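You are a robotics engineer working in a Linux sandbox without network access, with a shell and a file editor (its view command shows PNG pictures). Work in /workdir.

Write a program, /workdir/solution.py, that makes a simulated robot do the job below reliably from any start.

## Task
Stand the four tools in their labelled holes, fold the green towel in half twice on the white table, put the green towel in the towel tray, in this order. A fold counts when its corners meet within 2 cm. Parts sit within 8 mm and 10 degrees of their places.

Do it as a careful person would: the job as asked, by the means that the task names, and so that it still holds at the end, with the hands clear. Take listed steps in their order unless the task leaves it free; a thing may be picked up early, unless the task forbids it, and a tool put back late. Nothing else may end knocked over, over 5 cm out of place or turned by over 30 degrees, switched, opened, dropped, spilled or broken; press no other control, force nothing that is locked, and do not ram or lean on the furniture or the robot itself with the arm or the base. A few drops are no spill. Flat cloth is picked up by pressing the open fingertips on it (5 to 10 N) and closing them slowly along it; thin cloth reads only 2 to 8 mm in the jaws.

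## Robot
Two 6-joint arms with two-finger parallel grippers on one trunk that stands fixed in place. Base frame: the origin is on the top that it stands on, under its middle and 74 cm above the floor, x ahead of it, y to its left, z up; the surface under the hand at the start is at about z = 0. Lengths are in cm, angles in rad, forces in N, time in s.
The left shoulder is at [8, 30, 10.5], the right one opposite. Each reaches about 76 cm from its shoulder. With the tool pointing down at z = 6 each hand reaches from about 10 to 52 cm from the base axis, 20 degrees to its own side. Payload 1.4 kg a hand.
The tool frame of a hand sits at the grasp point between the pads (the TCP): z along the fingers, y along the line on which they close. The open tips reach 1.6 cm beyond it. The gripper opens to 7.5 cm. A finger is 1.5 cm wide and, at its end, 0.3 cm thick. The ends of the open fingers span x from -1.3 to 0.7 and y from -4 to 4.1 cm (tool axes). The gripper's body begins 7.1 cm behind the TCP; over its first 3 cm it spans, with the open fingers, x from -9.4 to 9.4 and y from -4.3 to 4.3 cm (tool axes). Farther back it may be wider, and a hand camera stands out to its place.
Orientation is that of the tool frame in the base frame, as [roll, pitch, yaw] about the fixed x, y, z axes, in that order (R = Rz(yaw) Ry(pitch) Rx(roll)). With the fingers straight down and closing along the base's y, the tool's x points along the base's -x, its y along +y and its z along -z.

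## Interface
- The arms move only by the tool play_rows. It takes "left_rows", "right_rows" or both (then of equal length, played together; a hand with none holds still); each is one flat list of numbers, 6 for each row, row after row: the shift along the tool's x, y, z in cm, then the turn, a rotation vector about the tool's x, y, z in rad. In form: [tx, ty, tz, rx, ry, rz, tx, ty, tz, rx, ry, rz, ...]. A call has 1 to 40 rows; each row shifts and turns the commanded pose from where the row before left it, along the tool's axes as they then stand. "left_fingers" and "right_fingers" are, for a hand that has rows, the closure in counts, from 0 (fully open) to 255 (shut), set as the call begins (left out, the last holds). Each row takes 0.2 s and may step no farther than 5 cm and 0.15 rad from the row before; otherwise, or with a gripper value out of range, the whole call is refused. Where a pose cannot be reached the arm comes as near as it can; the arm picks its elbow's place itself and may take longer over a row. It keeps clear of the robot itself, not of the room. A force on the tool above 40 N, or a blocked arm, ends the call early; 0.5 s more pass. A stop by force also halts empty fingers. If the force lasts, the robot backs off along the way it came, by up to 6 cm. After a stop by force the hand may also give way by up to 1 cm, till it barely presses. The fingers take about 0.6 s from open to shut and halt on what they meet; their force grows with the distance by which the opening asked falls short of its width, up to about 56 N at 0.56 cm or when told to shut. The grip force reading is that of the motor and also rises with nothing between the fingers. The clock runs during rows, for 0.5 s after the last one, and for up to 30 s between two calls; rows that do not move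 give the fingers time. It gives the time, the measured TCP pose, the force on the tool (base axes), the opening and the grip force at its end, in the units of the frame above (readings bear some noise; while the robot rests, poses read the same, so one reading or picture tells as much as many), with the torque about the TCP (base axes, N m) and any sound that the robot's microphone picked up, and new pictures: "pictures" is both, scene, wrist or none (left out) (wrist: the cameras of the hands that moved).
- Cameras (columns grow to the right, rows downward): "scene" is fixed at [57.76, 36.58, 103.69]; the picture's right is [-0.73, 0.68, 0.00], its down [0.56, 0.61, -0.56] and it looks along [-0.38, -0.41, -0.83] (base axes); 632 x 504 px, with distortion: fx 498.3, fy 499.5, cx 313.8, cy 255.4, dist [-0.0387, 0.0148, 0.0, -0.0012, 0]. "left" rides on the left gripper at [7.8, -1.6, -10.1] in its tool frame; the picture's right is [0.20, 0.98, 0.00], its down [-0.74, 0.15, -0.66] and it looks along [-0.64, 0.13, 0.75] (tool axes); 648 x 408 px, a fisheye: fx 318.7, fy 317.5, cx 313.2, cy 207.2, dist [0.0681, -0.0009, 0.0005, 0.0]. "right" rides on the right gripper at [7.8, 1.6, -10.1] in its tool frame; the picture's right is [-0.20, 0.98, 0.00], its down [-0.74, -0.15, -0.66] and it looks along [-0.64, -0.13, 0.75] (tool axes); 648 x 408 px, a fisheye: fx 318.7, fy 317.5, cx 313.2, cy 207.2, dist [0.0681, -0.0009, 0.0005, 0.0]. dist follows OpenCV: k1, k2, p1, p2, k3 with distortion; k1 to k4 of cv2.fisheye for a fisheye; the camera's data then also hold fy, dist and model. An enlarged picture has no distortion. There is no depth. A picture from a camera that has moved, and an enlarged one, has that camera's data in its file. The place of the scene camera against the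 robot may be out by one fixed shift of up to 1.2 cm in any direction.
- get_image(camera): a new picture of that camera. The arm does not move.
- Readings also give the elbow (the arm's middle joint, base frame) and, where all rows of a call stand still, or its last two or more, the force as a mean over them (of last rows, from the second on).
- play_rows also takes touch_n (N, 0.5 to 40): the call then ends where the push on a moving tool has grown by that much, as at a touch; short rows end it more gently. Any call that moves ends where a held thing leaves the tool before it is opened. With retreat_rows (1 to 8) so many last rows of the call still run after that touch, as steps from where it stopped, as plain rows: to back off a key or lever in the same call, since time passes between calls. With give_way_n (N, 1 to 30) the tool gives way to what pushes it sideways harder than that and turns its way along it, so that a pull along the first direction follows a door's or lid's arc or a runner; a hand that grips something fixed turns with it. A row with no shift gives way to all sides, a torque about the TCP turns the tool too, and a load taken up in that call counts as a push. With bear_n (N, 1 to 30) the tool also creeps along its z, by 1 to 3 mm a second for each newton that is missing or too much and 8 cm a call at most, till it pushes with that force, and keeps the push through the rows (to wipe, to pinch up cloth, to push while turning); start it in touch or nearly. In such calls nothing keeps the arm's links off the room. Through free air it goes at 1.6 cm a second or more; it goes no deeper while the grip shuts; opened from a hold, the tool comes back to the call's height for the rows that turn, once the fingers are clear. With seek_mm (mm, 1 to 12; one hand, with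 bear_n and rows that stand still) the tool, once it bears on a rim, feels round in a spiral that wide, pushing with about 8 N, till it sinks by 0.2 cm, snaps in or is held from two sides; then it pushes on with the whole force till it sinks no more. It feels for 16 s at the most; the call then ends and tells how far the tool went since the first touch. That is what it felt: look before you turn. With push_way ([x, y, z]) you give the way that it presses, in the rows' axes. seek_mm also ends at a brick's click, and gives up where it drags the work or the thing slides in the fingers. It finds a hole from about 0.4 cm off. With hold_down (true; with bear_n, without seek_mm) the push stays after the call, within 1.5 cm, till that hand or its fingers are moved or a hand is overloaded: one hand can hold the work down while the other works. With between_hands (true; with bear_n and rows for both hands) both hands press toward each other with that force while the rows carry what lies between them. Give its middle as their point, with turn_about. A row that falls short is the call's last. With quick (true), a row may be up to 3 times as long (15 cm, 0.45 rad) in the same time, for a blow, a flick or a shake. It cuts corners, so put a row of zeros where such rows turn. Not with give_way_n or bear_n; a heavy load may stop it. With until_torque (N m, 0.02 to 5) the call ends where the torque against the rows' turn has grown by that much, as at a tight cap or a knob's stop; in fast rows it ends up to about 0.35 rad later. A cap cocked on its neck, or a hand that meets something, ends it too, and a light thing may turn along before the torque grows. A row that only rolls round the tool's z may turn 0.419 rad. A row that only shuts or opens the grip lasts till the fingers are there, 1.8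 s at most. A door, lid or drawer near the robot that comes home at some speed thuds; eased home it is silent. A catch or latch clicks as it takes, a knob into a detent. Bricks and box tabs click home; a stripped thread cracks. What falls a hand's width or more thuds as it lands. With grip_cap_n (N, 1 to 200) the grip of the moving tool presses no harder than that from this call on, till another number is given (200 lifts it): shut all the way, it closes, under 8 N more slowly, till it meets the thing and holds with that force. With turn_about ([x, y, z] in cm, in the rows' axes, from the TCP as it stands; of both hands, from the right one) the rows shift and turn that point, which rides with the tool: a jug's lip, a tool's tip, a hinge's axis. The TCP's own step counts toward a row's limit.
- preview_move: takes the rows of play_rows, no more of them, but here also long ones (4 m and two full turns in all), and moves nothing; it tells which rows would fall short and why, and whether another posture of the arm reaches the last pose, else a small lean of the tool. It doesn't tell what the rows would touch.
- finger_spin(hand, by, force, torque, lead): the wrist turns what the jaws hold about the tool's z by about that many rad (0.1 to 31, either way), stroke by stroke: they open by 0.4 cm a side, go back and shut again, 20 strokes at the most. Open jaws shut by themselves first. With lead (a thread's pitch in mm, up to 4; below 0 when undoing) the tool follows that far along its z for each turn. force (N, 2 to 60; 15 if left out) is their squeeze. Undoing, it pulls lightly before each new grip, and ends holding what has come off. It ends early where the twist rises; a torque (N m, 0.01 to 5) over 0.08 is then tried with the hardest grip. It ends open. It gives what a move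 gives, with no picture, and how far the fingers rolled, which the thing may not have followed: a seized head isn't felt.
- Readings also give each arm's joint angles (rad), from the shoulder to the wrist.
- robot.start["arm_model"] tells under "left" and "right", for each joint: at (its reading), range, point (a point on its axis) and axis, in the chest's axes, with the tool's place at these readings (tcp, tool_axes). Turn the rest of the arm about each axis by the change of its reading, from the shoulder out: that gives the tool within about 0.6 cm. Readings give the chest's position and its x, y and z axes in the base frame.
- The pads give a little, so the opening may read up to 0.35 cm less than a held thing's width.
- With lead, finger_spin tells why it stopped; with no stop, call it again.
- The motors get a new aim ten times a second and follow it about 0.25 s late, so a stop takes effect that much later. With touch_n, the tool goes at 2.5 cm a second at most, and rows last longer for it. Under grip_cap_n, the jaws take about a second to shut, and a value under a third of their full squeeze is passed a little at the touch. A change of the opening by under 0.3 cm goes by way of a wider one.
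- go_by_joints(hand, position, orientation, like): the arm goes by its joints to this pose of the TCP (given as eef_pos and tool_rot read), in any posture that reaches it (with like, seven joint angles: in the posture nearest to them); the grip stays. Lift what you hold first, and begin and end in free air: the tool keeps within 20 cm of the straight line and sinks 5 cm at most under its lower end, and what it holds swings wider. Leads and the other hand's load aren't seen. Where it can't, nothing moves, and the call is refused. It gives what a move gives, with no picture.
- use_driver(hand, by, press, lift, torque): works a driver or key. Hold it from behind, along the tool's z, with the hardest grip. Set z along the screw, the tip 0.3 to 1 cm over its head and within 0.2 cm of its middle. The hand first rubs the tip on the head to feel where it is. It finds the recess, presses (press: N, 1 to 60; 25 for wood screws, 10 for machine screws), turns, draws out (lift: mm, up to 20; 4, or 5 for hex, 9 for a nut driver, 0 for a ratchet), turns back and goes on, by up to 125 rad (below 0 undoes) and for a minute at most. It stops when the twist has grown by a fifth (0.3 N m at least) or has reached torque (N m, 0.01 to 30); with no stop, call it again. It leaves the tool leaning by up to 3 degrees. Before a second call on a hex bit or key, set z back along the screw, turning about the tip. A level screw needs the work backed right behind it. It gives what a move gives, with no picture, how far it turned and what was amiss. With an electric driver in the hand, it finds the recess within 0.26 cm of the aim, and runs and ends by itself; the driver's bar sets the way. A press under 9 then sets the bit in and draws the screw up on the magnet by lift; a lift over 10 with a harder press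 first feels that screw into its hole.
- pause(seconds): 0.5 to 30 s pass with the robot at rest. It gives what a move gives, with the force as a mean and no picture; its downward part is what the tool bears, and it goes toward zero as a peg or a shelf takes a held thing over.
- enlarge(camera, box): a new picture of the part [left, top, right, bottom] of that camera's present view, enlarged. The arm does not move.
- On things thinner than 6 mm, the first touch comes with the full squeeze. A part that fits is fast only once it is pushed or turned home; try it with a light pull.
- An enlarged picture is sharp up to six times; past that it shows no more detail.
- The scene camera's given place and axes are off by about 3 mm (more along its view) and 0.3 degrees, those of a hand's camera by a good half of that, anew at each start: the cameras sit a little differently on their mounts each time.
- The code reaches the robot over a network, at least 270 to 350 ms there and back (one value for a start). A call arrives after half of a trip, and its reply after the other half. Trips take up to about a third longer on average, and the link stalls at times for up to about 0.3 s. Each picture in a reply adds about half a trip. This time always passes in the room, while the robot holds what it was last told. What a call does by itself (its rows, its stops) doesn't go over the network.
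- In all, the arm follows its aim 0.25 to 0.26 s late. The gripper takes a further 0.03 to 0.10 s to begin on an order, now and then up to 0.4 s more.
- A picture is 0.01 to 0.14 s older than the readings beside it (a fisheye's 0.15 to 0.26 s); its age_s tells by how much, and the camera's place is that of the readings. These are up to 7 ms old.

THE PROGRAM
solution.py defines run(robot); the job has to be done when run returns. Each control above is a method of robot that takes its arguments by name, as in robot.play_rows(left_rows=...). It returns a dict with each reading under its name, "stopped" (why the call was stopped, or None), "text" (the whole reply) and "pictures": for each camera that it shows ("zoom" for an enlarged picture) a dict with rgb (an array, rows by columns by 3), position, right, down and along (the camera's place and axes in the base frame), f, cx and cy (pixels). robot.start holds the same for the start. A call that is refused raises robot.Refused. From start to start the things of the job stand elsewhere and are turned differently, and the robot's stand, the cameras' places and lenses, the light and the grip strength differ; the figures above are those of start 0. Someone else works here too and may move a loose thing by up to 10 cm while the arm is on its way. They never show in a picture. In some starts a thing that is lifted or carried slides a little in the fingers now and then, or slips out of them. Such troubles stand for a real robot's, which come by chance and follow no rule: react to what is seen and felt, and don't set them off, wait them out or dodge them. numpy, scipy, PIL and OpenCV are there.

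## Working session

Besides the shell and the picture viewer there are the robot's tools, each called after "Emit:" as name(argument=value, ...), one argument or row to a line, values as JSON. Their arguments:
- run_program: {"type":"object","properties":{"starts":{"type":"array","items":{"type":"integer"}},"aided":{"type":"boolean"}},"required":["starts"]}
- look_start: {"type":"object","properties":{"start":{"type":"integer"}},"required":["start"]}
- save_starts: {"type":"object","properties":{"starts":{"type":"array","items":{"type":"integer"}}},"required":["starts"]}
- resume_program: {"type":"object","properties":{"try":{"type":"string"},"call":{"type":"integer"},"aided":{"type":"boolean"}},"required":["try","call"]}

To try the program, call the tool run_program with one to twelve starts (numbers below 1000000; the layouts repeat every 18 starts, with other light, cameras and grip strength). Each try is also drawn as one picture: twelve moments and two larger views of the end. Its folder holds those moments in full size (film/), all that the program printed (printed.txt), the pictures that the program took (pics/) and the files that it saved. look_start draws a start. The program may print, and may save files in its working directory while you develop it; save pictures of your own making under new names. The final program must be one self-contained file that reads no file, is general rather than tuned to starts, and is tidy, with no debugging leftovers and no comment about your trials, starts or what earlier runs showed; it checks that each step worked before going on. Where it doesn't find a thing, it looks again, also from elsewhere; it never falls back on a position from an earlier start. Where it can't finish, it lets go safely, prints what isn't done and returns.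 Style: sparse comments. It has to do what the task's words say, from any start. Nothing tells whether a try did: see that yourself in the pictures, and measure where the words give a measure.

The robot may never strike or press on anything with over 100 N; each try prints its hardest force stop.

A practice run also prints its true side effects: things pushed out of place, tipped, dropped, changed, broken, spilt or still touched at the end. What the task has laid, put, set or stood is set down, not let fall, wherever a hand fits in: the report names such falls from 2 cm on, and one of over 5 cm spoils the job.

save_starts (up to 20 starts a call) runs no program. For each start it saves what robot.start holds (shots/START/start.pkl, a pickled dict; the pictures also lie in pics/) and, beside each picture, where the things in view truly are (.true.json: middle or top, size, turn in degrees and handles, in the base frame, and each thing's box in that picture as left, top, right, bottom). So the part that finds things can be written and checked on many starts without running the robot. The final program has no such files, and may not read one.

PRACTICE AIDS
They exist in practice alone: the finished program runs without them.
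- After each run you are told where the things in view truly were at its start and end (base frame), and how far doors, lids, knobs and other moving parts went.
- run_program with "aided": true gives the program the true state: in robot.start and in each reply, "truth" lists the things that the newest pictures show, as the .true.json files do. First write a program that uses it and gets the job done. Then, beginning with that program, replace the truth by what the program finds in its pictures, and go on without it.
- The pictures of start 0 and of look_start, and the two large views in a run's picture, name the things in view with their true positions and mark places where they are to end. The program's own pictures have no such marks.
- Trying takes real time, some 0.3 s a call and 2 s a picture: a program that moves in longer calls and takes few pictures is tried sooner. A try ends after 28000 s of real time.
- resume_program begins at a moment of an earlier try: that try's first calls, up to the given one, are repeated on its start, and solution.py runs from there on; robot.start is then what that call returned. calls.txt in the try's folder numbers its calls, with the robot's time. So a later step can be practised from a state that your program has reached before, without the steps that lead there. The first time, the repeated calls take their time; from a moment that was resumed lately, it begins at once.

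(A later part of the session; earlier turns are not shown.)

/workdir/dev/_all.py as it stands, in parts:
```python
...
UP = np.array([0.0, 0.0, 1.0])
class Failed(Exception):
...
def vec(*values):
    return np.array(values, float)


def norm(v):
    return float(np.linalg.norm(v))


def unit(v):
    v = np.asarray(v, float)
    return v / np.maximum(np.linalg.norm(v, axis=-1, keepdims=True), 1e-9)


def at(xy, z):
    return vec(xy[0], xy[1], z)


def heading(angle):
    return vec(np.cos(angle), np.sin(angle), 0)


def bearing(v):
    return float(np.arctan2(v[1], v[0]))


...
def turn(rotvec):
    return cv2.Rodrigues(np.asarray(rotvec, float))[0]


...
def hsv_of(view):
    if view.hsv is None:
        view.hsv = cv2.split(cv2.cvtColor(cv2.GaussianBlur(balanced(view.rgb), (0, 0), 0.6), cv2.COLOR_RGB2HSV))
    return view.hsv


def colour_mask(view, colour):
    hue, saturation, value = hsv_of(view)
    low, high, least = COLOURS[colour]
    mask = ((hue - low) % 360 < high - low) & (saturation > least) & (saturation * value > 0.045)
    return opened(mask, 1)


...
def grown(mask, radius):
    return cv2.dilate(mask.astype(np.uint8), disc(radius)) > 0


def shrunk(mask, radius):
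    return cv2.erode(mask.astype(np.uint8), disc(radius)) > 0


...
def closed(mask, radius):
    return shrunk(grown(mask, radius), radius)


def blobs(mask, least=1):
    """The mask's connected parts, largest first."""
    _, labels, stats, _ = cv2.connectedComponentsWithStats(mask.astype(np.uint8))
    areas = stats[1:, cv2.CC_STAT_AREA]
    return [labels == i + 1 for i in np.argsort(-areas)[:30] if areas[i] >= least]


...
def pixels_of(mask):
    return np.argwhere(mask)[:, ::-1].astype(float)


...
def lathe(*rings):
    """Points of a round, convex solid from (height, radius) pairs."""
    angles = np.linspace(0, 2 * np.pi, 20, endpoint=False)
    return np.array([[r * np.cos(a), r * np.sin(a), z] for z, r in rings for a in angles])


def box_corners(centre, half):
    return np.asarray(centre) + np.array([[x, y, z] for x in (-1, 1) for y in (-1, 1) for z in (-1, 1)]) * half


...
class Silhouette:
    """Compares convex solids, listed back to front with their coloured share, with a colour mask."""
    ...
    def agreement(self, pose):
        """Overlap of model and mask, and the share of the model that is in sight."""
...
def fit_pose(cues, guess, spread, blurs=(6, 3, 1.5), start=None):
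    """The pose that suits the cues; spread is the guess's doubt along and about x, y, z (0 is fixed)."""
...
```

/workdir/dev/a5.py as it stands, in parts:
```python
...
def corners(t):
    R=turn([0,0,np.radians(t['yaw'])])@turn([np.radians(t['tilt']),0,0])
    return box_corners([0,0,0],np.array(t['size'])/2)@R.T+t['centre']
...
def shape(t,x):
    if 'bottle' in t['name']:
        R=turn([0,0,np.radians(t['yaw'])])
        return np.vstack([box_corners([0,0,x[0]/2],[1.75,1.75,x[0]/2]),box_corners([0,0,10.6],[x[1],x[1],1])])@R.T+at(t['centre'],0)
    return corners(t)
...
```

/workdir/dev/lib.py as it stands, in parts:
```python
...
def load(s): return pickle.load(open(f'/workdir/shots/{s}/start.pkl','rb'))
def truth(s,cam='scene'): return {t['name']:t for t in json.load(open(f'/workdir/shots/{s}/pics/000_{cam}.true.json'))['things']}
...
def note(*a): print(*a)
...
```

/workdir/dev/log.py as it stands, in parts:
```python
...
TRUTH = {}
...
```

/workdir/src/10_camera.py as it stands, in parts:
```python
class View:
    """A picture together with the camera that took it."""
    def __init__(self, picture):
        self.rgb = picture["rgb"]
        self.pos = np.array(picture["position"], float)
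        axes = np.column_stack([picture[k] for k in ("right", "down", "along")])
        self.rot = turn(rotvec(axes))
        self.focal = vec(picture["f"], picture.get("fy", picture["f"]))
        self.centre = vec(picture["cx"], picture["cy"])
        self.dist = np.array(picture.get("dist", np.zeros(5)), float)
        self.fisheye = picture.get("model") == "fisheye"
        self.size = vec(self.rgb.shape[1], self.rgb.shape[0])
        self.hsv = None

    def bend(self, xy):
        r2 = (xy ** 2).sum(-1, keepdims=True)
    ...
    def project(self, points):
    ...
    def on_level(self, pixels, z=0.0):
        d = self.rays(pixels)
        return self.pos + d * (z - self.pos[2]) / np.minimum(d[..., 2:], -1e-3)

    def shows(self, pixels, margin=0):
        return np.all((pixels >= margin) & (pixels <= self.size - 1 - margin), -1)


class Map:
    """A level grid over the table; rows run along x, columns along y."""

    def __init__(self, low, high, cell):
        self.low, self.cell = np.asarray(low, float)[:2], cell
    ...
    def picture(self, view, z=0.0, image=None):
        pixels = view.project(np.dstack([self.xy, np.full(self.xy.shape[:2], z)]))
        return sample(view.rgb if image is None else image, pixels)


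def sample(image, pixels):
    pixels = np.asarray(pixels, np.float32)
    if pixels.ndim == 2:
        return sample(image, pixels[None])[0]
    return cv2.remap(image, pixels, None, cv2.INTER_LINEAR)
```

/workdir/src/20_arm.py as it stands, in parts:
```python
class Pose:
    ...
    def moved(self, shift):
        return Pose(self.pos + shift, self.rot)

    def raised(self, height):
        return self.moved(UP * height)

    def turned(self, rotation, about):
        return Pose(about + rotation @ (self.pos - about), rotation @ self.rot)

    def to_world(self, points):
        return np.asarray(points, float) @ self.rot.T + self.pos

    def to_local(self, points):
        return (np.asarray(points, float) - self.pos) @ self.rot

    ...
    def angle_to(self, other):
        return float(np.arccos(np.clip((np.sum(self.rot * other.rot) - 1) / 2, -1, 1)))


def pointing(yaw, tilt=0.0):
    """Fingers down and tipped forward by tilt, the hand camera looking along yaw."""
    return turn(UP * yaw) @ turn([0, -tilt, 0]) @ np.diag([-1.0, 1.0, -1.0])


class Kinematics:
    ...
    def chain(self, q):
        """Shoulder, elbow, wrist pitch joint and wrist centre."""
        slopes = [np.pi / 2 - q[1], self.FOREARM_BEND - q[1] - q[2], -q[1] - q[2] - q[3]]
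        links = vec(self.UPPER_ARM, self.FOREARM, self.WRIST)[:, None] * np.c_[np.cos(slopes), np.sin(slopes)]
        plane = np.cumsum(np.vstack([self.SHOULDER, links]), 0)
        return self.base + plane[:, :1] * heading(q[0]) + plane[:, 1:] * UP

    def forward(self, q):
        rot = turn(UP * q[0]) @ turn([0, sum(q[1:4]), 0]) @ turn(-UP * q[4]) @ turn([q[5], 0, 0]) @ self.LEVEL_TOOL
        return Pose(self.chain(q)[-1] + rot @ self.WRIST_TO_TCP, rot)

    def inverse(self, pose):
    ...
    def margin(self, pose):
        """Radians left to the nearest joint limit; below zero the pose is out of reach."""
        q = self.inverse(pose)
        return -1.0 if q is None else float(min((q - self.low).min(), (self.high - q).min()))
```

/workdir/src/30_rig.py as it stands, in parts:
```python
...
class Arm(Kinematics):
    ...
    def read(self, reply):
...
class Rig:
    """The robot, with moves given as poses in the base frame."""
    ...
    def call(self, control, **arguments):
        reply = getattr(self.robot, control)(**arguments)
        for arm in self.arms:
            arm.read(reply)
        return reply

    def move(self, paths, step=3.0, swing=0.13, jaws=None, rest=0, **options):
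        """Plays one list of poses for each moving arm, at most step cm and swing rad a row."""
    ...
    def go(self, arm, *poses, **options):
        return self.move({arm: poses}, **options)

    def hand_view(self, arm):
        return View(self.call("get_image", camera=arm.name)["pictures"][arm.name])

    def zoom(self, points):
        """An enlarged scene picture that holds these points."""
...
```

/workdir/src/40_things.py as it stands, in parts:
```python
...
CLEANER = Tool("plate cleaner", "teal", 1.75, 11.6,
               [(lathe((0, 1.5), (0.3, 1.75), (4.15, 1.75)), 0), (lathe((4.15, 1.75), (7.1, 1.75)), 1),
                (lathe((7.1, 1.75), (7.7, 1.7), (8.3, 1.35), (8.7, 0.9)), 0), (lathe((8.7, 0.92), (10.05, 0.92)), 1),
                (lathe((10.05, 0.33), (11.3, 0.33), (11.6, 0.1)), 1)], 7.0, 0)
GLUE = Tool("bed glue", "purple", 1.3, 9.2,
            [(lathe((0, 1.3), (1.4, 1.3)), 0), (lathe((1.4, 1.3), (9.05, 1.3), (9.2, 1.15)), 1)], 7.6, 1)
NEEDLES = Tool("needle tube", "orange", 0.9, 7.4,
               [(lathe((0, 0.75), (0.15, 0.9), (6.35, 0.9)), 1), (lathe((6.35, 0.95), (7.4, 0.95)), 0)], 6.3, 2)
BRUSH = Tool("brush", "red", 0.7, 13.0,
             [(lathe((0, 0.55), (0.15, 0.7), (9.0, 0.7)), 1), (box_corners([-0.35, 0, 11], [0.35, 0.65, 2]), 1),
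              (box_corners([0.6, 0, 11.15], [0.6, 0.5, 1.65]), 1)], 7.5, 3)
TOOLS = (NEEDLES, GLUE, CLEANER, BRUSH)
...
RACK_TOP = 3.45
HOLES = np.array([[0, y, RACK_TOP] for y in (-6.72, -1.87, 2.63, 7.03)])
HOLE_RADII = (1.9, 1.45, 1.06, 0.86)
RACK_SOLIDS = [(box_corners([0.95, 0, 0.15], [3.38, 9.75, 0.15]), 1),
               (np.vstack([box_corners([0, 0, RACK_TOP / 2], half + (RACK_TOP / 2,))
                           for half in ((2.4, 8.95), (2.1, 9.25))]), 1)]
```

```bash
cd /workdir
cat > src/24_room.py <<'E'
FULL_OPENING = 7.5
TABLE_LOW, TABLE_HIGH = vec(-19, -63.5), vec(50, 35.5)
# Finger plate outline in the tool frame: x, z and thickness.
FINGER = np.array([[0.6, 1.6, 0.3], [-0.9, 1.6, 0.3], [-2.4, 0, 0.6], [-4.2, -2, 1.2], [-6.6, -4, 1.9],
                   [-9.5, -5.3, 2.4], [-9.5, -6.8, 2.4], [0.7, -6.8, 2.4], [0.7, -5.3, 2.4], [0.6, -0.5, 0.7]])
PALM = box_corners([-4.4, 0, -7.3], [5.1, 4.3, 1.1])


def finger_points(opening, side, plate=FINGER):
    x, z, thickness = plate.T
    return np.vstack([np.c_[x, side * (opening / 2 + outer * thickness), z] for outer in (0, 1)])


def hand_balls(arm, opening):
    """Centres and radii of balls that outline the hand, in the tool frame."""
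    rim = np.vstack([np.linspace(a, b, 4)[1:] for a, b in zip(FINGER, np.roll(FINGER, 1, 0))])
    plate = np.vstack([rim, [[-1, -1, 0.9], [-1.5, -3, 1.6], [-3.5, -3.5, 1.8], [-2, -5, 2.3], [-5, -5, 2.3]]])
    palm = np.array([[x, y, -7.3] for x in np.linspace(-8.4, -0.4, 5) for y in np.linspace(-3.2, 3.2, 4)])
    camera = vec(8.6, 1.7 * arm.sign[0], -10.7)
    parts = [(finger_points(opening, 1, plate), 0), (finger_points(opening, -1, plate), 0), (palm, 1.1),
             (np.linspace([-4.4, 0, -10], [-4.4, 0, -17], 3), 3.5), (np.linspace([-1, 0, -11.8], camera, 6), 0.6),
             (camera[None], 1.9)]
    return np.vstack([p for p, _ in parts]), np.concatenate([np.full(len(p), r) for p, r in parts])


def from_segment(points, a, b):
    along = np.clip((points - a) @ (b - a) / max((b - a) @ (b - a), 1e-9), 0, 1)
    return np.linalg.norm(points - a - along[..., None] * (b - a), axis=-1)


def rod(a, b, radius):
    return lambda points: from_segment(points, np.asarray(a, float), np.asarray(b, float)) - radius


def block(pose, corners):
    middle, half = corners.mean(0), np.ptp(corners, axis=0) / 2

    def distance(points):
        out = abs(pose.to_local(points) - middle) - half
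        return np.linalg.norm(np.maximum(out, 0), axis=-1) + np.minimum(out.max(-1), 0)
    return distance


def walls(points):
    return (points[..., :2] - TABLE_LOW).min(-1) + 0.5


def on_table(points, margin=0.0):
    return np.all((points[..., :2] > TABLE_LOW + margin) & (points[..., :2] < TABLE_HIGH - margin), -1)


class Space:
    """The room that a hand, with what it holds, has among the obstacles."""

    def __init__(self, arm, obstacles=(), opening=FULL_OPENING, load=None):
        self.arm = arm
        self.obstacles = [walls, rod([0, 0, 0], [0, 0, 90], 3.0), rod([0, 0, 0], [0, 0, 5], 5.0),
                          rod(arm.base, arm.base + 10 * UP, 4.5), *obstacles]
        self.centres, self.radii = hand_balls(arm, opening)
        self.bulky = self.centres[:, 2] < -3
        if load is not None:
            self.centres, self.radii = np.vstack([self.centres, load[0]]), np.r_[self.radii, load[1]]
            self.bulky = np.r_[self.bulky, np.zeros(len(load[1]), bool)]

    def room(self, pose):
        if self.arm.margin(pose) < 0:
            return -9.0
        points = pose.to_world(self.centres)
        shoulder, elbow = self.arm.chain(self.arm.inverse(pose))[:2]
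        gaps = [obstacle(points) for obstacle in self.obstacles + [rod(shoulder, elbow, 3.5)]]
        return float((np.min(gaps + [np.where(self.bulky, points[:, 2], 99)], 0) - self.radii).min())

    def route(self, goal, wanted=2.0):
        """Up, across by the joints and down again, no higher than needed."""
        arm, best = self.arm, None
        start = arm.eased(arm.pose, 0.001)
        for up, down in sorted(((a, b) for a in range(0, 22, 3) for b in range(0, 22, 3)), key=sum):
            rise = [arm.eased(start.raised(h)) for h in range(3, up + 1, 3)]
            fall = [arm.eased(goal.raised(h)) for h in range(down, 0, -3)] + [goal]
            if any(pose is None for pose in rise + fall):
                continue
            across = arm.sweep((rise or [start])[-1], fall[0])
            room = min(self.room(pose) for pose in across)
            room = min([room] + [self.room(pose) + wanted - 0.3 for pose in rise + fall])
            if best is None or room > best[0] + 0.2:
                best = room, rise + across[1:] + fall[1:]
            if room >= wanted:
                break
        note("route", up, down, best[0])
        if best[0] < 0.2:
            raise Failed(f"no clear way for the {arm.name} hand")
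        return best[1]


E
sed -i '1,3d' src/30_rig.py
python3 - <<'E'
p='/workdir/src/20_arm.py'
s=open(p).read().rstrip()+'''

    def eased(self, pose, spare=0.05):
        """The pose, tipped outward just enough to be within reach."""
        axis = np.cross(heading(bearing(pose.pos - self.base)), UP)
        for angle in np.arange(0, 1.9, 0.035):
            tipped = pose.turned(turn(axis * angle), pose.pos)
            if self.margin(tipped) >= spare:
                return tipped
        return None

    def sweep(self, start, goal):
        """Poses along the straight way of the joints, both ends included."""
        count = int(max(norm(goal.pos - start.pos) / 2.0, start.angle_to(goal) / 0.1)) + 2
        return [self.forward(q) for q in np.linspace(self.inverse(start), self.inverse(goal), count)]


'''
open(p,'w').write(s)
p='/workdir/src/30_rig.py'
s=open(p).read()
s=s.replace('''    def hand_view(self, arm):
        return View(self.call("get_image", camera=arm.name)["pictures"][arm.name])
''','''    def settle(self, goals, within=0.08):
        """Takes up the lag of the soft joints."""
        for _ in range(3):
            if max(norm(arm.pose.pos - goal.pos) for arm, goal in goals.items()) > within:
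                self.move({arm: [goal] for arm, goal in goals.items()})

    def travel(self, space, goal, **options):
        reply = self.go(space.arm, *space.route(goal), **options)
        if reply["stopped"] or norm(space.arm.pose.pos - goal.pos) > 2.0:
            raise Failed(f"the {space.arm.name} hand did not arrive: {reply['stopped']}")

    def park(self, arm, obstacles=(), inward=0.0):
        """Folds the arm up over its base, out of the scene camera's way."""
        yaw = inward * arm.sign[0]
        goal = Pose(arm.base + 14 * heading(yaw) + 18 * UP, pointing(yaw, 0.3))
        if norm(goal.pos - arm.pose.pos) > 1.5:
            self.travel(Space(arm, obstacles, arm.opening), goal, step=4.0)

    def hand_view(self, arm):
        view = View(self.call("get_image", camera=arm.name)["pictures"][arm.name])
        parts = [finger_points(arm.opening, 1), finger_points(arm.opening, -1), PALM]
        view.blind = grown(np.any([view.covered_by(arm.pose.to_world(part)) for part in parts], 0), 5)
        return view

    def scene_view(self):
        view = View(self.call("get_image", camera="scene")["pictures"]["scene"])
        view.pos, view.rot = self.scene.pos, self.scene.rot
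        return view
''')
s=s.rstrip()+'''

    def calibrate_scene(self):
        """Corrects the scene camera's place by the arms' drilled base plates."""
        view = self.scene_view()
        sightings = [(arm.base, plate_pixel(view, arm.base)) for arm in self.arms]
        pos, rot = view.pos, view.rot

        def errors(x):
            view.pos, view.rot = pos + 0.7 * x[:3], turn(0.004 * x[3:]) @ rot
            return np.concatenate([x] + [(view.project(base) - seen) / 0.4 for base, seen in sightings
                                         if seen is not None])
        errors(least_squares(errors, np.zeros(6)).x)
        note("scene shift", view.pos - pos, [s is not None for _, s in sightings])
        self.scene = view


def plate_pixel(view, base):
    def band(image):
        image = image.astype(np.float32)
        return cv2.GaussianBlur(image, (0, 0), 1.5) - cv2.GaussianBlur(image, (0, 0), 4)

    area, slack = Map(base - [8, 14.5, 0], base + [8, 14.5, 0], 0.1), 30
    x, y = np.moveaxis(abs(area.xy - base[:2]), -1, 0)
    light = (x > 3.5) | (y > 10) | (np.hypot(x - 2, abs(y - 7) - 2) < 0.3)
    pattern = (band(light) * (y > 4.3))[slack:-slack, slack:-slack]
    inside = shrunk(area.picture(view, image=np.ones(view.rgb.shape[:2], np.uint8)), 8)
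    seen = np.clip(band(np.log(area.picture(view).mean(2) + 10)), -0.2, 0.2) * inside
    _, score, _, (column, row) = cv2.minMaxLoc(cv2.matchTemplate(seen, pattern, cv2.TM_CCORR) / (pattern ** 2).sum())
    return view.project(base + vec(row - slack, column - slack, 0) * area.cell) if score > 0.15 else None


'''
open(p,'w').write(s)
p='/workdir/src/10_camera.py'
s=open(p).read()
s=s.replace("        self.hsv = None\n","        self.hsv = None\n        self.blind = np.zeros(self.rgb.shape[:2], bool)\n")
s=s.replace('''self.size - 1 - margin), -1)
''','''self.size - 1 - margin), -1)

    def covered_by(self, points):
        mask = np.zeros(self.rgb.shape[:2], np.uint8)
        hull = cv2.convexHull(np.round(np.clip(self.project(points), -5000, 5000)).astype(np.int32))
        return cv2.fillConvexPoly(mask, hull, 1) > 0
''')
open(p,'w').write(s)
E
cat >> src/40_things.py <<'E'
def lying(foot, direction):
    along = heading(direction)
    return Pose(foot, np.column_stack([UP, np.cross(along, UP), along]))


def is_standing(pose):
    return pose.rot[2, 2] > 0.7


def pixels_per_cm(view, point):
    return view.focal[0] / norm(point - view.pos)


def hidden_by(view, others, point):
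    """What the hand, and those tools that are nearer than the point, may hide."""
    masks = [grown(view.covered_by(pose.to_world(tool.points)), 0.4 * pixels_per_cm(view, pose.pos))
             for tool, pose in others.items() if norm((pose.pos - view.pos)[:2]) < norm((point - view.pos)[:2])]
    return np.any(masks + [view.blind], 0)


def tool_cue(view, tool, point, others):
    mask = closed(colour_mask(view, tool.colour), 1 + 0.2 * pixels_per_cm(view, point))
    return Silhouette(view, tool.solids, mask, hidden_by(view, others, point) & ~grown(mask, 1))


def fit_tool(cue, guess, height, spread, blurs=(6, 3, 1.5)):
    """Fits the tool's pose, turning it about the point this high on its axis."""
    lift = vec(0, 0, height)
    shifted = Silhouette(cue.view, [(points - lift, coloured) for points, coloured in cue.solids], cue.mask, cue.hidden)
    pose = fit_pose([shifted], Pose(guess.to_world(lift), guess.rot), spread, blurs)
    return Pose(pose.to_world(-lift), pose.rot)


def find_tool(view, tool, others, doubt=0.0):
    """The tool's pose on the table, or None; doubt (cm) is that of the camera's height."""
    best, least = None, 0.6
    for blob in blobs(closed(colour_mask(view, tool.colour), 3) & ~view.blind, 25)[:4]:
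        pixels = pixels_of(blob)
        middle = view.on_level(pixels.mean(0), tool.colour_middle[2])
        flat = view.on_level(pixels, tool.radius)
        guesses = [] if tool is BRUSH else [Pose(at(middle, 0), np.eye(3))]
        axis = bearing(np.linalg.eigh(np.cov(flat[:, :2].T))[1][:, 1])
        for direction in (axis, axis + np.pi):
            guesses.append(lying(flat.mean(0) - tool.colour_middle[2] * heading(direction), direction))
        for guess in guesses:
            scale = pixels_per_cm(view, guess.pos)
            if not on_table(guess.to_world(tool.colour_middle), -3 * doubt) or len(pixels) < 1.5 * scale ** 2:
                continue
            cue = tool_cue(view, tool, guess.pos, others)
            spread = [2, 2, doubt, 0.08 * doubt, 0.08 * doubt, 0 if is_standing(guess) else 0.5]
            pose = fit_tool(cue, guess, tool.length / 2, spread, (0.6 * scale, 0.25 * scale, 1.5))
            overlap, in_sight = cue.agreement(pose)
            score = overlap + (0.08 if is_standing(pose) else 0) - max(0, 0.6 - in_sight)
            if score > least:
                best, least = pose, score
        if least > 0.85:
            break
    return best


def rack_cue(view, others):
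    blue = ndimage.binary_fill_holes(closed(colour_mask(view, "blue"), 3))
    unsure = (hsv_of(view)[2] < 0.13) | view.blind
    for tool, pose in others.items():
        unsure |= grown(view.covered_by(pose.to_world(tool.points)), 0.8 * pixels_per_cm(view, pose.pos))
    return Silhouette(view, RACK_SOLIDS, blue, unsure & ~blue)


def hole_contrast(view, rack, hole, shifts):
    """How much darker it is inside the hole's rim than outside, for each shift of the hole along the rack's top."""
    shade = np.log(cv2.GaussianBlur(view.rgb[..., :2].mean(2).astype(np.float32), (0, 0), 0.7) + 6)
    inner, outer = (sample(shade, view.project(rack.to_world(HOLES[hole] + shifts[:, None] + lathe((0, r)))))
                    for r in (HOLE_RADII[hole] - 0.14, HOLE_RADII[hole] + 0.04))
    return np.tanh((outer - inner) / 0.8).mean(1)


def find_hole(view, rack, hole, slack=0.5):
    steps = np.arange(-slack, slack, 0.025)
    shifts = np.array([[x, y, 0] for x in steps for y in steps])
    contrast = hole_contrast(view, rack, hole, shifts)
    shift = shifts[contrast >= contrast.max() - 0.03].mean(0)
    return rack.to_world(HOLES[hole] + shift), float(contrast.max())


def find_rack(view, others, doubt=0.0):
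    cue = rack_cue(view, others)
    for blob in blobs(cue.mask & (hsv_of(view)[1] > 0.4), 200)[:3]:
        flat = view.on_level(pixels_of(blob), RACK_TOP / 2)
        if not on_table(flat.mean(0)):
            continue
        across = bearing(np.linalg.eigh(np.cov(flat[:, :2].T))[1][:, 0])
        poses = [fit_pose([cue], Pose(at(flat.mean(0), 0), turn(UP * yaw)),
                          [3, 3, doubt, 0.08 * doubt, 0.08 * doubt, 0.3], (10, 6, 3, 1.5))
                 for yaw in (across, across + np.pi)]
        scores = [np.mean([find_hole(view, pose, hole, 0.3)[1] for hole in range(len(HOLES))]) for pose in poses]
        pose = poses[int(np.argmax(scores))]
        note("rack", pose.pos, np.round(scores, 2), cue.agreement(pose)[0])
        if cue.agreement(pose)[0] > 0.8 and max(scores) > 0.1:
            return pose
    return None


E
cat > src/50_tools.py <<'E'
PAD = vec(-0.3, 0, 0)
FINGERTIP = vec(0.6, 0, 1.6)
HOLE_DEPTH = 3.0


def aligning(a, b):
    """The least rotation that takes direction a to direction b."""
    axis = np.cross(a, b)
    return turn(unit(axis) * np.arctan2(norm(axis), a @ b))


def upright_grasp(tool, pose, yaw, tilt):
    rot = pointing(yaw, tilt)
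    return Pose(pose.to_world([0, 0, tool.grip]) - rot @ PAD, rot)


def flat_grasp(tool, pose, along, tilt):
    """The fingers lean toward the lying tool's foot, their tips just off the table."""
    rot = pointing(bearing(-pose.rot[:, 2]), tilt)
    tips = pose.to_world([0, 0, along + 0.4]) - UP * min(tool.radius - 0.1, 1.2)
    return Pose(tips - rot @ FINGERTIP, rot)


def tool_in_hand(pose, hand):
    return Pose(hand.to_local(pose.pos), hand.rot.T @ pose.rot)


def load_of(tool, held):
    heights = np.linspace(tool.radius, tool.length - tool.radius, 7)
    return held.to_world(heights[:, None] * UP), np.full(len(heights), tool.radius)


class ToolJob:
    def __init__(self, rig):
        self.rig, self.arm = rig, rig.right
        self.rack, self.loose, self.placed, self.heap = None, {}, {}, []

    def others(self, tool=None):
        return {other: pose for other, pose in {**self.loose, **self.placed}.items() if other is not tool}

    def obstacles(self, without=None):
        found = [rod(pose.to_world(0.5 * UP), pose.to_world((tool.length - tool.radius + 0.2) * UP), tool.radius)
                 for tool, pose in self.others(without).items()]
        if self.rack is None:
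            return found + self.heap
        return found + self.heap + [block(self.rack, RACK_SOLIDS[1][0])]

    def seat(self, tool):
        return Pose(self.rack.to_world(HOLES[tool.hole] - HOLE_DEPTH * UP), np.eye(3))

    def views(self):
        """Pictures of the table with the doubt in their camera's place, the handiest first."""
        yield self.rig.zoom(box_corners([30, -41, 5], [20, 22, 5])), 0.0
        yield self.rig.zoom(box_corners([25, 5, 3], [25, 30, 3])), 0.0
        yield self.rig.zoom(box_corners([0, -35, 3], [18, 28, 3])), 0.0
        for yaw, reach in ((-0.6, 22), (-1.1, 20), (0.1, 24), (0.9, 24), (-0.5, 33)):
            lookout = Pose(self.arm.base + reach * heading(yaw) + 22 * UP, pointing(yaw, 0.33))
            self.rig.travel(Space(self.arm, self.obstacles()), lookout, rest=1)
            yield self.rig.hand_view(self.arm), 0.5

    def survey(self):
        """Finds the rack and every tool that is not in its hole."""
        self.rig.park(self.arm, self.obstacles(), inward=1.2)
        self.loose, self.placed = {}, {}
        for view, doubt in self.views():
            missing = [tool for tool in (CLEANER, GLUE, NEEDLES, BRUSH) if tool not in self.others()]
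            for tool in missing:
                if self.rack is not None and self.stands_in_hole(view, tool, doubt):
                    self.placed[tool] = self.seat(tool)
                elif (pose := find_tool(view, tool, self.others(), doubt)) is not None:
                    self.loose[tool] = pose
            self.rack = self.rack or find_rack(view, self.others(), doubt)
            if self.rack is not None and len(self.others()) == len(TOOLS):
                break
        note("survey", {t.name: (p.to_world([0, 0, t.length / 2]), round(np.degrees(bearing(p.rot[:, 2])) + 90)) for t, p in self.loose.items()}, [t.name for t in self.placed])
        if self.rack is None:
            raise Failed("the rack is not to be seen")

    def stands_in_hole(self, view, tool, doubt):
        seat = self.seat(tool)
        cue = tool_cue(view, tool, seat.pos, self.others(tool))
        cue.hidden |= grown(view.covered_by(self.rack.to_world(RACK_SOLIDS[1][0])), 2)
        pose = fit_tool(cue, seat, HOLE_DEPTH, [0.1 + 2 * doubt, 0.1 + 2 * doubt, 1, 0.03, 0.03, 0])
        note("in hole?", tool.name, pose.pos - seat.pos, np.round(cue.agreement(pose), 2))
        return cue.agreement(pose)[0] > 0.45 and norm(pose.pos - seat.pos) < 1.2 + 2 * doubt

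    def grasp(self, tool, pose, plan):
        if is_standing(pose):
            return upright_grasp(tool, pose, plan["yaw"], plan["tilt"])
        return flat_grasp(tool, pose, plan["along"], plan["tilt"])

    def room_to_pick(self, tool, plan):
        grasp = self.grasp(tool, self.loose[tool], plan)
        if min(self.arm.margin(grasp), self.arm.margin(grasp.raised(plan["rise"] + 1))) < 0.04:
            return -9.0
        space = Space(self.arm, self.obstacles(tool), plan["jaws"])
        return min(space.room(grasp.raised(h)) for h in (0, 2, plan["rise"]))

    def best_entry(self, tool, held, roll):
        """The hand's pose with the tool's foot at the mouth of its hole, and the room around it."""
        space = Space(self.arm, self.obstacles(tool), 2 * tool.radius + 1.6)
        upright = aligning(held.rot[:, 2], UP)
        best = -9.0, None
        for yaw in np.radians(np.arange(0, 360, 10)):
            rot = turn(UP * yaw) @ upright
            entry = Pose(self.rack.to_world(HOLES[tool.hole]) - rot @ held.pos, rot)
            spare = min(self.arm.margin(entry.raised(h)) for h in (-HOLE_DEPTH, 2.5))
            if spare > 0.06:
                room = min(space.room(entry.raised(h)) for h in (-HOLE_DEPTH, 0, 2.5))
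                score = min(room, 1.5) + 2 * min(spare, 0.2) - 0.2 * abs(self.arm.inverse(entry)[5] - roll)
                best = max(best, (score, entry), key=lambda option: option[0])
        return best

    def plan(self, tool):
        pose, options = self.loose[tool], []
        if is_standing(pose):
            outward = bearing(pose.pos - self.arm.base)
            ways = [[dict(yaw=outward + off, tilt=tilt, jaws=2 * tool.radius + 2.4, cost=0.4 * abs(off) + 1.5 * tilt,
                          rise=tool.length - tool.grip + 3.2) for off in np.radians(np.arange(-90, 91, 15))]
                    for tilt in (0, 0.15, 0.3, 0.5)]
        else:
            ways = [[dict(along=along, tilt=tilt, jaws=2 * tool.radius + 2.2, cost=0.62 - tilt, rise=4.5)]
                    for tilt in (0.62, 0.52, 0.4) for along in [min(tool.grip + 0.3, tool.length - 1.2)]]
        for group in ways:
            score, plan = max(((min(self.room_to_pick(tool, way), 1.6) - way["cost"], way) for way in group),
                              key=lambda option: option[0])
            if score > -3:
                grasp = self.grasp(tool, pose, plan)
                fit, entry = self.best_entry(tool, tool_in_hand(pose, grasp), self.arm.inverse(grasp)[5])
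                options.append(dict(plan, entry=entry, score=score + fit, room=min(score + plan["cost"], fit)))
        return max(options, key=lambda option: option["score"], default=dict(room=-9.0))

    def sight_hole(self, tool, entry):
        """Where the hole is by this posture's own readings, which err alike each time."""
        above = entry.raised(2.0)
        self.rig.travel(Space(self.arm, self.obstacles(), 5.5), above, jaws=5.5)
        self.rig.settle({self.arm: above}, 0.5)
        view = self.rig.hand_view(self.arm)
        cue = rack_cue(view, self.others())
        rack = fit_pose([cue], self.rack, [0.8, 0.8, 0.5, 0.035, 0.035, 0.05], (14, 8, 4, 2, 1.5))
        mouth, contrast = find_hole(view, rack, tool.hole)
        note("hole", tool.name, mouth - self.rack.to_world(HOLES[tool.hole]), mouth - rack.to_world(HOLES[tool.hole]), np.degrees(rack.rot[:2, 2]), contrast, np.round(cue.agreement(rack), 2))
        if contrast < 0.15:
            raise Failed(f"the hole for the {tool.name} is not to be seen")
        return mouth, rack.rot[:, 2]

    def pick(self, tool, plan):
        rig, arm, pose = self.rig, self.arm, self.loose[tool]
        rig.travel(Space(arm, self.obstacles(), max(arm.opening, plan["jaws"])),
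                   self.grasp(tool, pose, plan).raised(plan["rise"]), jaws=plan["jaws"], rest=1)
        seen = find_tool(rig.hand_view(arm), tool, self.others(tool), 0.5)
        note("seen", tool.name, seen and (seen.to_world(tool.grip * UP) - pose.to_world(tool.grip * UP), np.degrees(seen.rot[:, 2] - pose.rot[:, 2])))
        if seen is None or norm(seen.pos - pose.pos) > 2.5 or seen.rot[:, 2] @ pose.rot[:, 2] < 0.95:
            raise Failed(f"the {tool.name} is no longer where it was")
        grasp = self.grasp(tool, seen, plan)
        if is_standing(pose):
            rig.go(arm, grasp.raised(plan["rise"] - 0.5), grasp, step=1.2)
            rig.settle({arm: grasp}, 0.12)
        else:
            rig.go(arm, grasp.raised(2.5), grasp.raised(0.8), step=1.2)
            rig.settle({arm: grasp.raised(0.8)}, 0.15)
            if rig.go(arm, grasp.raised(-0.9 if tool.radius < 1.2 else 0), step=0.2, touch_n=4)["stopped"]:
                note("table at", arm.pose.pos - grasp.pos, arm.force)
                rig.go(arm, arm.pose.raised(0.15))
        rig.go(arm, arm.pose, jaws=0, grip_cap_n=25, rest=6)
        note("gripped", arm.opening, arm.pose.pos - grasp.pos, arm.force)
        self.check_hold(tool)
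        held = tool_in_hand(seen, arm.pose)
        rig.go(arm, arm.pose.raised(3), step=1.0)
        return held

    def check_hold(self, tool):
        if abs(self.arm.opening + 0.1 - 2 * tool.radius) > 0.55:
            raise Failed(f"the {tool.name} is not in the fingers")

    def sight_held(self, tool, held):
        """How the tool sits in the fingers, which centre it between them."""
        self.check_hold(tool)
        view, hand = self.rig.hand_view(self.arm), self.arm.pose
        view.pos, view.rot = hand.to_local(view.pos), hand.rot.T @ view.rot
        pivot = held.to_world(tool.grip * UP)
        guess = held.turned(aligning(held.rot[:, 2], unit(held.rot[:, 2] * [1, 0, 1])), pivot).moved([0, -pivot[1], 0])
        cue = tool_cue(view, tool, guess.pos, {})
        seen = fit_tool(cue, guess, tool.grip, [0.3, 0.2, 0.3, 0.01, 0.08, 0.01], (10, 5, 2.5, 1.5))
        note("held", seen.pos, seen.pos - guess.pos, np.degrees(seen.rot[:, 2] - guess.rot[:, 2]), np.round(cue.agreement(seen), 2))
        return seen if cue.agreement(seen)[0] > 0.7 else guess

    def insert(self, tool, held, entry, mouth, normal):
        rig, arm = self.rig, self.arm
        space = Space(arm, self.obstacles(tool), arm.opening, load_of(tool, held))
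        rig.travel(space, arm.eased(Pose(mouth + 2.2 * UP - entry.rot @ held.pos, entry.rot), 0.02), step=2.5, rest=1)
        for _ in range(3):
            held = self.sight_held(tool, held)
            rot = aligning(entry.rot @ held.rot[:, 2], normal) @ entry.rot
            entry = Pose(mouth - rot @ held.pos, rot)
            rig.go(arm, entry.moved(1.5 * normal), entry.moved(0.7 * normal), step=0.6, swing=0.05)
            rig.settle({arm: entry.moved(0.7 * normal)})
            if self.lower_into_hole(entry, normal):
                return
            self.check_hold(tool)
            rig.go(arm, entry.moved(1.8 * normal), step=0.6, rest=1)
        raise Failed(f"the {tool.name} does not go into its hole")

    def lower_into_hole(self, entry, normal):
        rig, arm = self.rig, self.arm

        def depth():
            return (entry.pos - arm.pose.pos) @ normal

        rig.go(arm, arm.pose.moved(-(HOLE_DEPTH + 1.5) * normal), step=0.25, touch_n=6)
        note("lowered", depth(), arm.force, arm.opening)
        if depth() < HOLE_DEPTH - 0.6:
            self.rig.call("play_rows", **{arm.name + "_rows": [0.0] * 30}, bear_n=8, seek_mm=5,
                          push_way=(-normal @ arm.pose.rot).tolist())
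            note("sought", depth(), arm.pose.pos - entry.pos, arm.force, arm.opening)
        return depth() > HOLE_DEPTH - 0.8

    def let_go(self):
        rig, arm = self.rig, self.arm
        rig.go(arm, arm.pose, jaws=min(arm.opening + 1.6, FULL_OPENING), rest=3)
        away = UP if arm.pose.rot[2, 2] < -0.8 else unit(0.3 * UP - arm.pose.rot[:, 2])
        rig.go(arm, *[arm.eased(arm.pose.moved(d * away), 0.02) for d in (1.5, 3, 4.5)], step=1.5)

    def put_down(self):
        """Sets whatever is still in the fingers down on a free spot."""
        rig, arm = self.rig, self.arm
        rig.go(arm, arm.pose, jaws=min(arm.opening + 1.6, FULL_OPENING), rest=3)

    def free_spot(self, tool):
        spots = [at((x, y), 1) for x in range(30, 39, 4) for y in range(-46, -25, 4)]
        return max(spots, key=lambda s: min([12] + [gap(s) for gap in self.obstacles(tool)]) - 0.1 * abs(s[1] + 40))

    def pull_clear(self, tool):
        """Lays a lying tool where the hand has room to take it at a slant."""
        ways = [dict(along=along, tilt=tilt, jaws=2 * tool.radius + 2.0, rise=4.0)
                for along in (tool.length / 2, tool.length / 3, 1.5) for tilt in (0, 0.25, -0.25, 0.5)]
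        plan = max(ways, key=lambda way: min(self.room_to_pick(tool, way), 1.5))
        note("pull clear", plan, self.room_to_pick(tool, plan))
        if self.room_to_pick(tool, plan) < 0.1:
            raise Failed(f"there is no room to grip the {tool.name}")
        held = self.pick(tool, plan)
        spot = self.free_spot(tool)
        outward = bearing(spot - self.arm.base)
        laid = lying(at(spot, tool.radius) + tool.length / 2 * heading(outward), outward + np.pi)
        goal = self.grasp(tool, laid, plan)
        space = Space(self.arm, self.obstacles(tool), self.arm.opening, load_of(tool, held))
        self.rig.travel(space, goal.raised(2.0), step=2.5)
        self.rig.go(self.arm, goal.raised(-1.5), step=0.3, touch_n=4)
        self.let_go()

    def place_next(self):
        plans = {}
        for tool in sorted(self.loose, key=lambda t: (not is_standing(self.loose[t]), TOOLS.index(t))):
            if plans and is_standing(self.loose[next(iter(plans))]) and not is_standing(self.loose[tool]):
                break
            plans[tool] = self.plan(tool)
            if plans[tool]["room"] > 0.9:
                break
        tool = max(plans, key=lambda t: plans[t]["room"])
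        plan = plans[tool]
        note("plan", tool.name, {k: np.round(v, 2).item() for k, v in plan.items() if k != "entry"}, plan.get("entry") and self.arm.inverse(plan["entry"]))
        if plan["room"] < 0.9 and not is_standing(self.loose[tool]) and tool not in self.pulled:
            self.pulled.add(tool)
            return self.pull_clear(tool)
        if plan["room"] < 0.1:
            raise Failed(f"there is no room to move the {tool.name}")
        mouth, normal = self.sight_hole(tool, plan["entry"])
        held = self.pick(tool, plan)
        del self.loose[tool]
        self.insert(tool, held, plan["entry"], mouth, normal)
        self.let_go()
        self.placed[tool] = self.seat(tool)

    def run(self):
        """Returns the names of the tools that are not in their holes."""
        self.pulled = set()
        self.survey()
        for _ in range(8):
            if not self.loose:
                break
            try:
                self.place_next()
            except Failed as problem:
                print("Trying again:", problem)
                self.put_down()
            self.survey()
        return [tool.name for tool in TOOLS if tool not in self.placed]


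E
cat > dev/e3.py <<'E'
def run(robot):
    rig = Rig(robot)
    rig.move({a: [a.eased(a.pose.raised(h)) for h in (3, 6)] for a in rig.arms})
    rig.park(rig.left, inward=-0.3); rig.park(rig.right, inward=1.2)
    rig.calibrate_scene()
    print(ToolJob(rig).run())
    for k, t in TRUTH.items():
        if 'tilt' in t and 'plug' not in k: print(k, t['centre'], t['tilt'], t['foot_top_z'])
E
cat > dev/a11.py <<'E'
from lib import *
import lib,time
class Fake:
    def __init__(s,d): s.start=d
    def get_image(s,camera): return s.start
N={CLEANER:'plate cleaner bottle',GLUE:'bed glue tube',NEEDLES:'nozzle needle tube',BRUSH:'nozzle brush'}
def tpose(t):
    if t['tilt']==0: return Pose(at(t['centre'],0),np.eye(3))
    a=np.radians(t['yaw']-90); return lying(at(t['centre'],.7)-6.5*heading(a),a)
lib.note=lambda *a:print(*a,end=' ')
for s in range(18):
    t0=time.time(); rig=Rig(Fake(load(s))); print('\n',s,end=' '); rig.calibrate_scene(); T=truth(s); j=ToolJob(rig)
    for t in N:
        p=find_tool(rig.scene,t,j.loose); 
        print(p and (p.pos-tpose(T[N[t]]).pos)[:2].round(1),end=' '); j.loose[t]=tpose(T[N[t]])
    j.rack=find_rack(rig.scene,j.loose); print('\n    ',end='')
    if j.rack is None: continue
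    for t in TOOLS:
        p=j.plan(t); print('%.1f %.2f'%(p['room'],p.get('tilt',9)),p.get('entry') and round(np.degrees(bearing(p['entry'].rot[:,1]))-90),end=' | '); del j.loose[t]; j.placed[t]=j.seat(t)
    print('%.0fs'%(time.time()-t0),end='')
E
cd dev; OMP_NUM_THREADS=1 python3 a11.py
```

```text
 0 scene shift [0.14 0.17 1.12] [True, True] None [-0.  0.] [0.  0.1] None rack [ 15.41 -46.4    0.  ] [0.08 0.25] 0.9608671171171171 
    1.6 0.15 -70 | 1.6 0.15 -60 | 1.6 0.15 -80 | -9.0 0.62 None | 2s
 1 scene shift [0.03 0.02 0.68] [True, True] [-0.  0.] [-0.1 -0. ] [ 0.  -0.1] [0.4 0.2] rack [ 15.41 -46.54   0.  ] [0.09 0.44] 0.9600947521865889 
    1.6 0.15 -70 | 1.6 0.15 -60 | 1.6 0.15 -80 | -9.0 0.40 None | 2s
 2 scene shift [-0.39  0.1   0.32] [True, True] [-0.2  0.1] [-0.   0.1] [-0.1  0.1] None rack [ 15.49 -46.32   0.  ] [0.1  0.25] 0.8969072164948454 
    1.6 0.15 -70 | 1.6 0.15 -60 | 1.6 0.15 -70 | -9.0 0.40 None | 2s
 3 scene shift [-0.14 -0.41  0.77] [True, True] None [-0.3 -0.1] [-0.1 -0.3] [-10.3   1.5] rack [ 15.3 -46.6   0. ] [0.12 0.48] 0.9768769626034828 
    1.3 0.15 -70 | 1.6 0.15 -80 | 1.6 0.15 -80 | -9.0 0.52 None | 1s
 4 scene shift [ 0.32 -0.03  0.32] [True, True] [ 0.1 -0.1] [-0.  0.] [0. 0.] None rack [ 15.21 -46.49   0.  ] [0.09 0.34] 0.9450201496833621 
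    1.6 0.15 -70 | 1.6 0.15 -60 | 1.6 0.15 -80 | -9.0 0.52 None | 2s
 5 scene shift [0.21 0.04 0.69] [True, True] None None [ 0.2 -0. ] [ 1.5 -0.4] rack [ 15.41 -46.57   0.  ] [0.14 0.48] 0.9769520225776105 
    1.6 0.15 -70 | 1.6 0.15 -50 | 1.6 0.15 -80 | -9.0 0.62 None | 1s
 6 scene shift [ 0.44 -0.43  0.26] [True, True] [0.1 0. ] [0.1 0. ] [0.1 0. ] None rack [ 15.3  -46.47   0.  ] [0.1  0.36] 0.9688325409403064 
    1.6 0.15 -70 | 1.6 0.15 -60 | 1.6 0.15 -80 | -9.0 0.62 None | 2s
 7 scene shift [-0.15 -0.26  1.05] [True, True] None [-0.  0.] [-0.1  0. ] None rack [ 15.18 -46.52   0.  ] [0.1  0.39] 0.9729231902744521 
    1.6 0.15 -70 | 1.6 0.15 -60 | 1.6 0.15 -80 | -9.0 0.62 None | 1s
 8 scene shift [-0.26 -0.02  0.71] [True, True] None [-0.2 -0.1] [-0.2 -0.1] None rack [ 19.67 -36.99   0.  ] [0.03 0.09] 0.5306281701131487 
    
 9 scene shift [-0.34 -0.65  0.11] [True, True] [-0.1 -0.1] None None None rack [ 16.13 -45.64   0.  ] [0.06 0.14] 0.7326456049860305 
    
 10 scene shift [-0.28  0.05  0.23] [True, True] [-0.1  0.1] [-0.1  0.3] [-0.1  0. ] None rack [ 15.44 -46.36   0.  ] [0.1  0.25] 0.927654109589041 
    1.5 0.15 -100 | 1.6 0.15 -60 | 1.6 0.15 -80 | -9.0 0.62 None | 2s
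 11 scene shift [ 0.56 -0.04  0.75] [True, True] None [ 0.3 -0.1] [ 0.2 -0.1] [-10.9  -0.4] rack [ 15.41 -46.6    0.  ] [0.13 0.41] 0.9770860354517942 
    1.6 0.15 -70 | 1.6 0.15 -60 | 1.6 0.15 -80 | -9.0 0.62 None | 2s
 12 scene shift [-0.24  0.21  0.65] [True, True] [-0.1  0. ] [0.1 0.2] [0. 0.] None rack [ 15.29 -46.52   0.  ] [0.11 0.36] 0.9609724888035829 
    1.6 0.15 -70 | 1.6 0.15 -60 | 1.6 0.15 -80 | -9.0 0.62 None | 1s
 13 scene shift [ 0.05 -0.26 -0.14] [True, True] None None [-0.1  0.2] None rack [ 15.2  -46.57   0.  ] [0.09 0.34] 0.9578621223857475 
    1.6 0.15 -70 | 1.6 0.15 -60 | 1.6 0.15 -80 | -9.0 0.40 None | 1s
 14 scene shift [-0.04  0.39  0.81] [True, True] [-0.1  0.1] [0.  0.1] [-0.   0.1] None rack [ 15.23 -46.5    0.  ] [0.1  0.34] 0.9531147540983607 
    1.6 0.15 -70 | 1.6 0.15 -60 | 1.6 0.15 -80 | -9.0 0.62 None | 2s
 15 scene shift [ 0.46 -0.21  0.23] [True, True] [-0.1  0.1] [-0.   0.2] None None rack [ 15.32 -46.44   0.  ] [0.09 0.26] 0.9659952916557677 
    1.6 0.15 -70 | 1.6 0.15 -90 | 1.6 0.15 -80 | -9.0 0.62 None | 2s
 16 scene shift [0.19 0.12 0.34] [True, True] [0.2 0.1] [0.2 0.2] [0.2 0.1] None rack [ 15.4  -46.52   0.  ] [0.09 0.35] 0.9592699755174716 
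    1.6 0.15 -70 | 1.6 0.15 -60 | 1.6 0.15 -80 | -9.0 0.62 None | 2s
 17 scene shift [-0.44  0.51  0.3 ] [True, True] [0.  0.1] [0.  0.1] [-0.   0.1] None rack [ 15.38 -46.52   0.  ] [0.09 0.25] 0.956737393221273 
    1.6 0.15 -70 | 1.6 0.15 -60 | 1.6 0.15 -80 | -9.0 0.40 None | 2s
```

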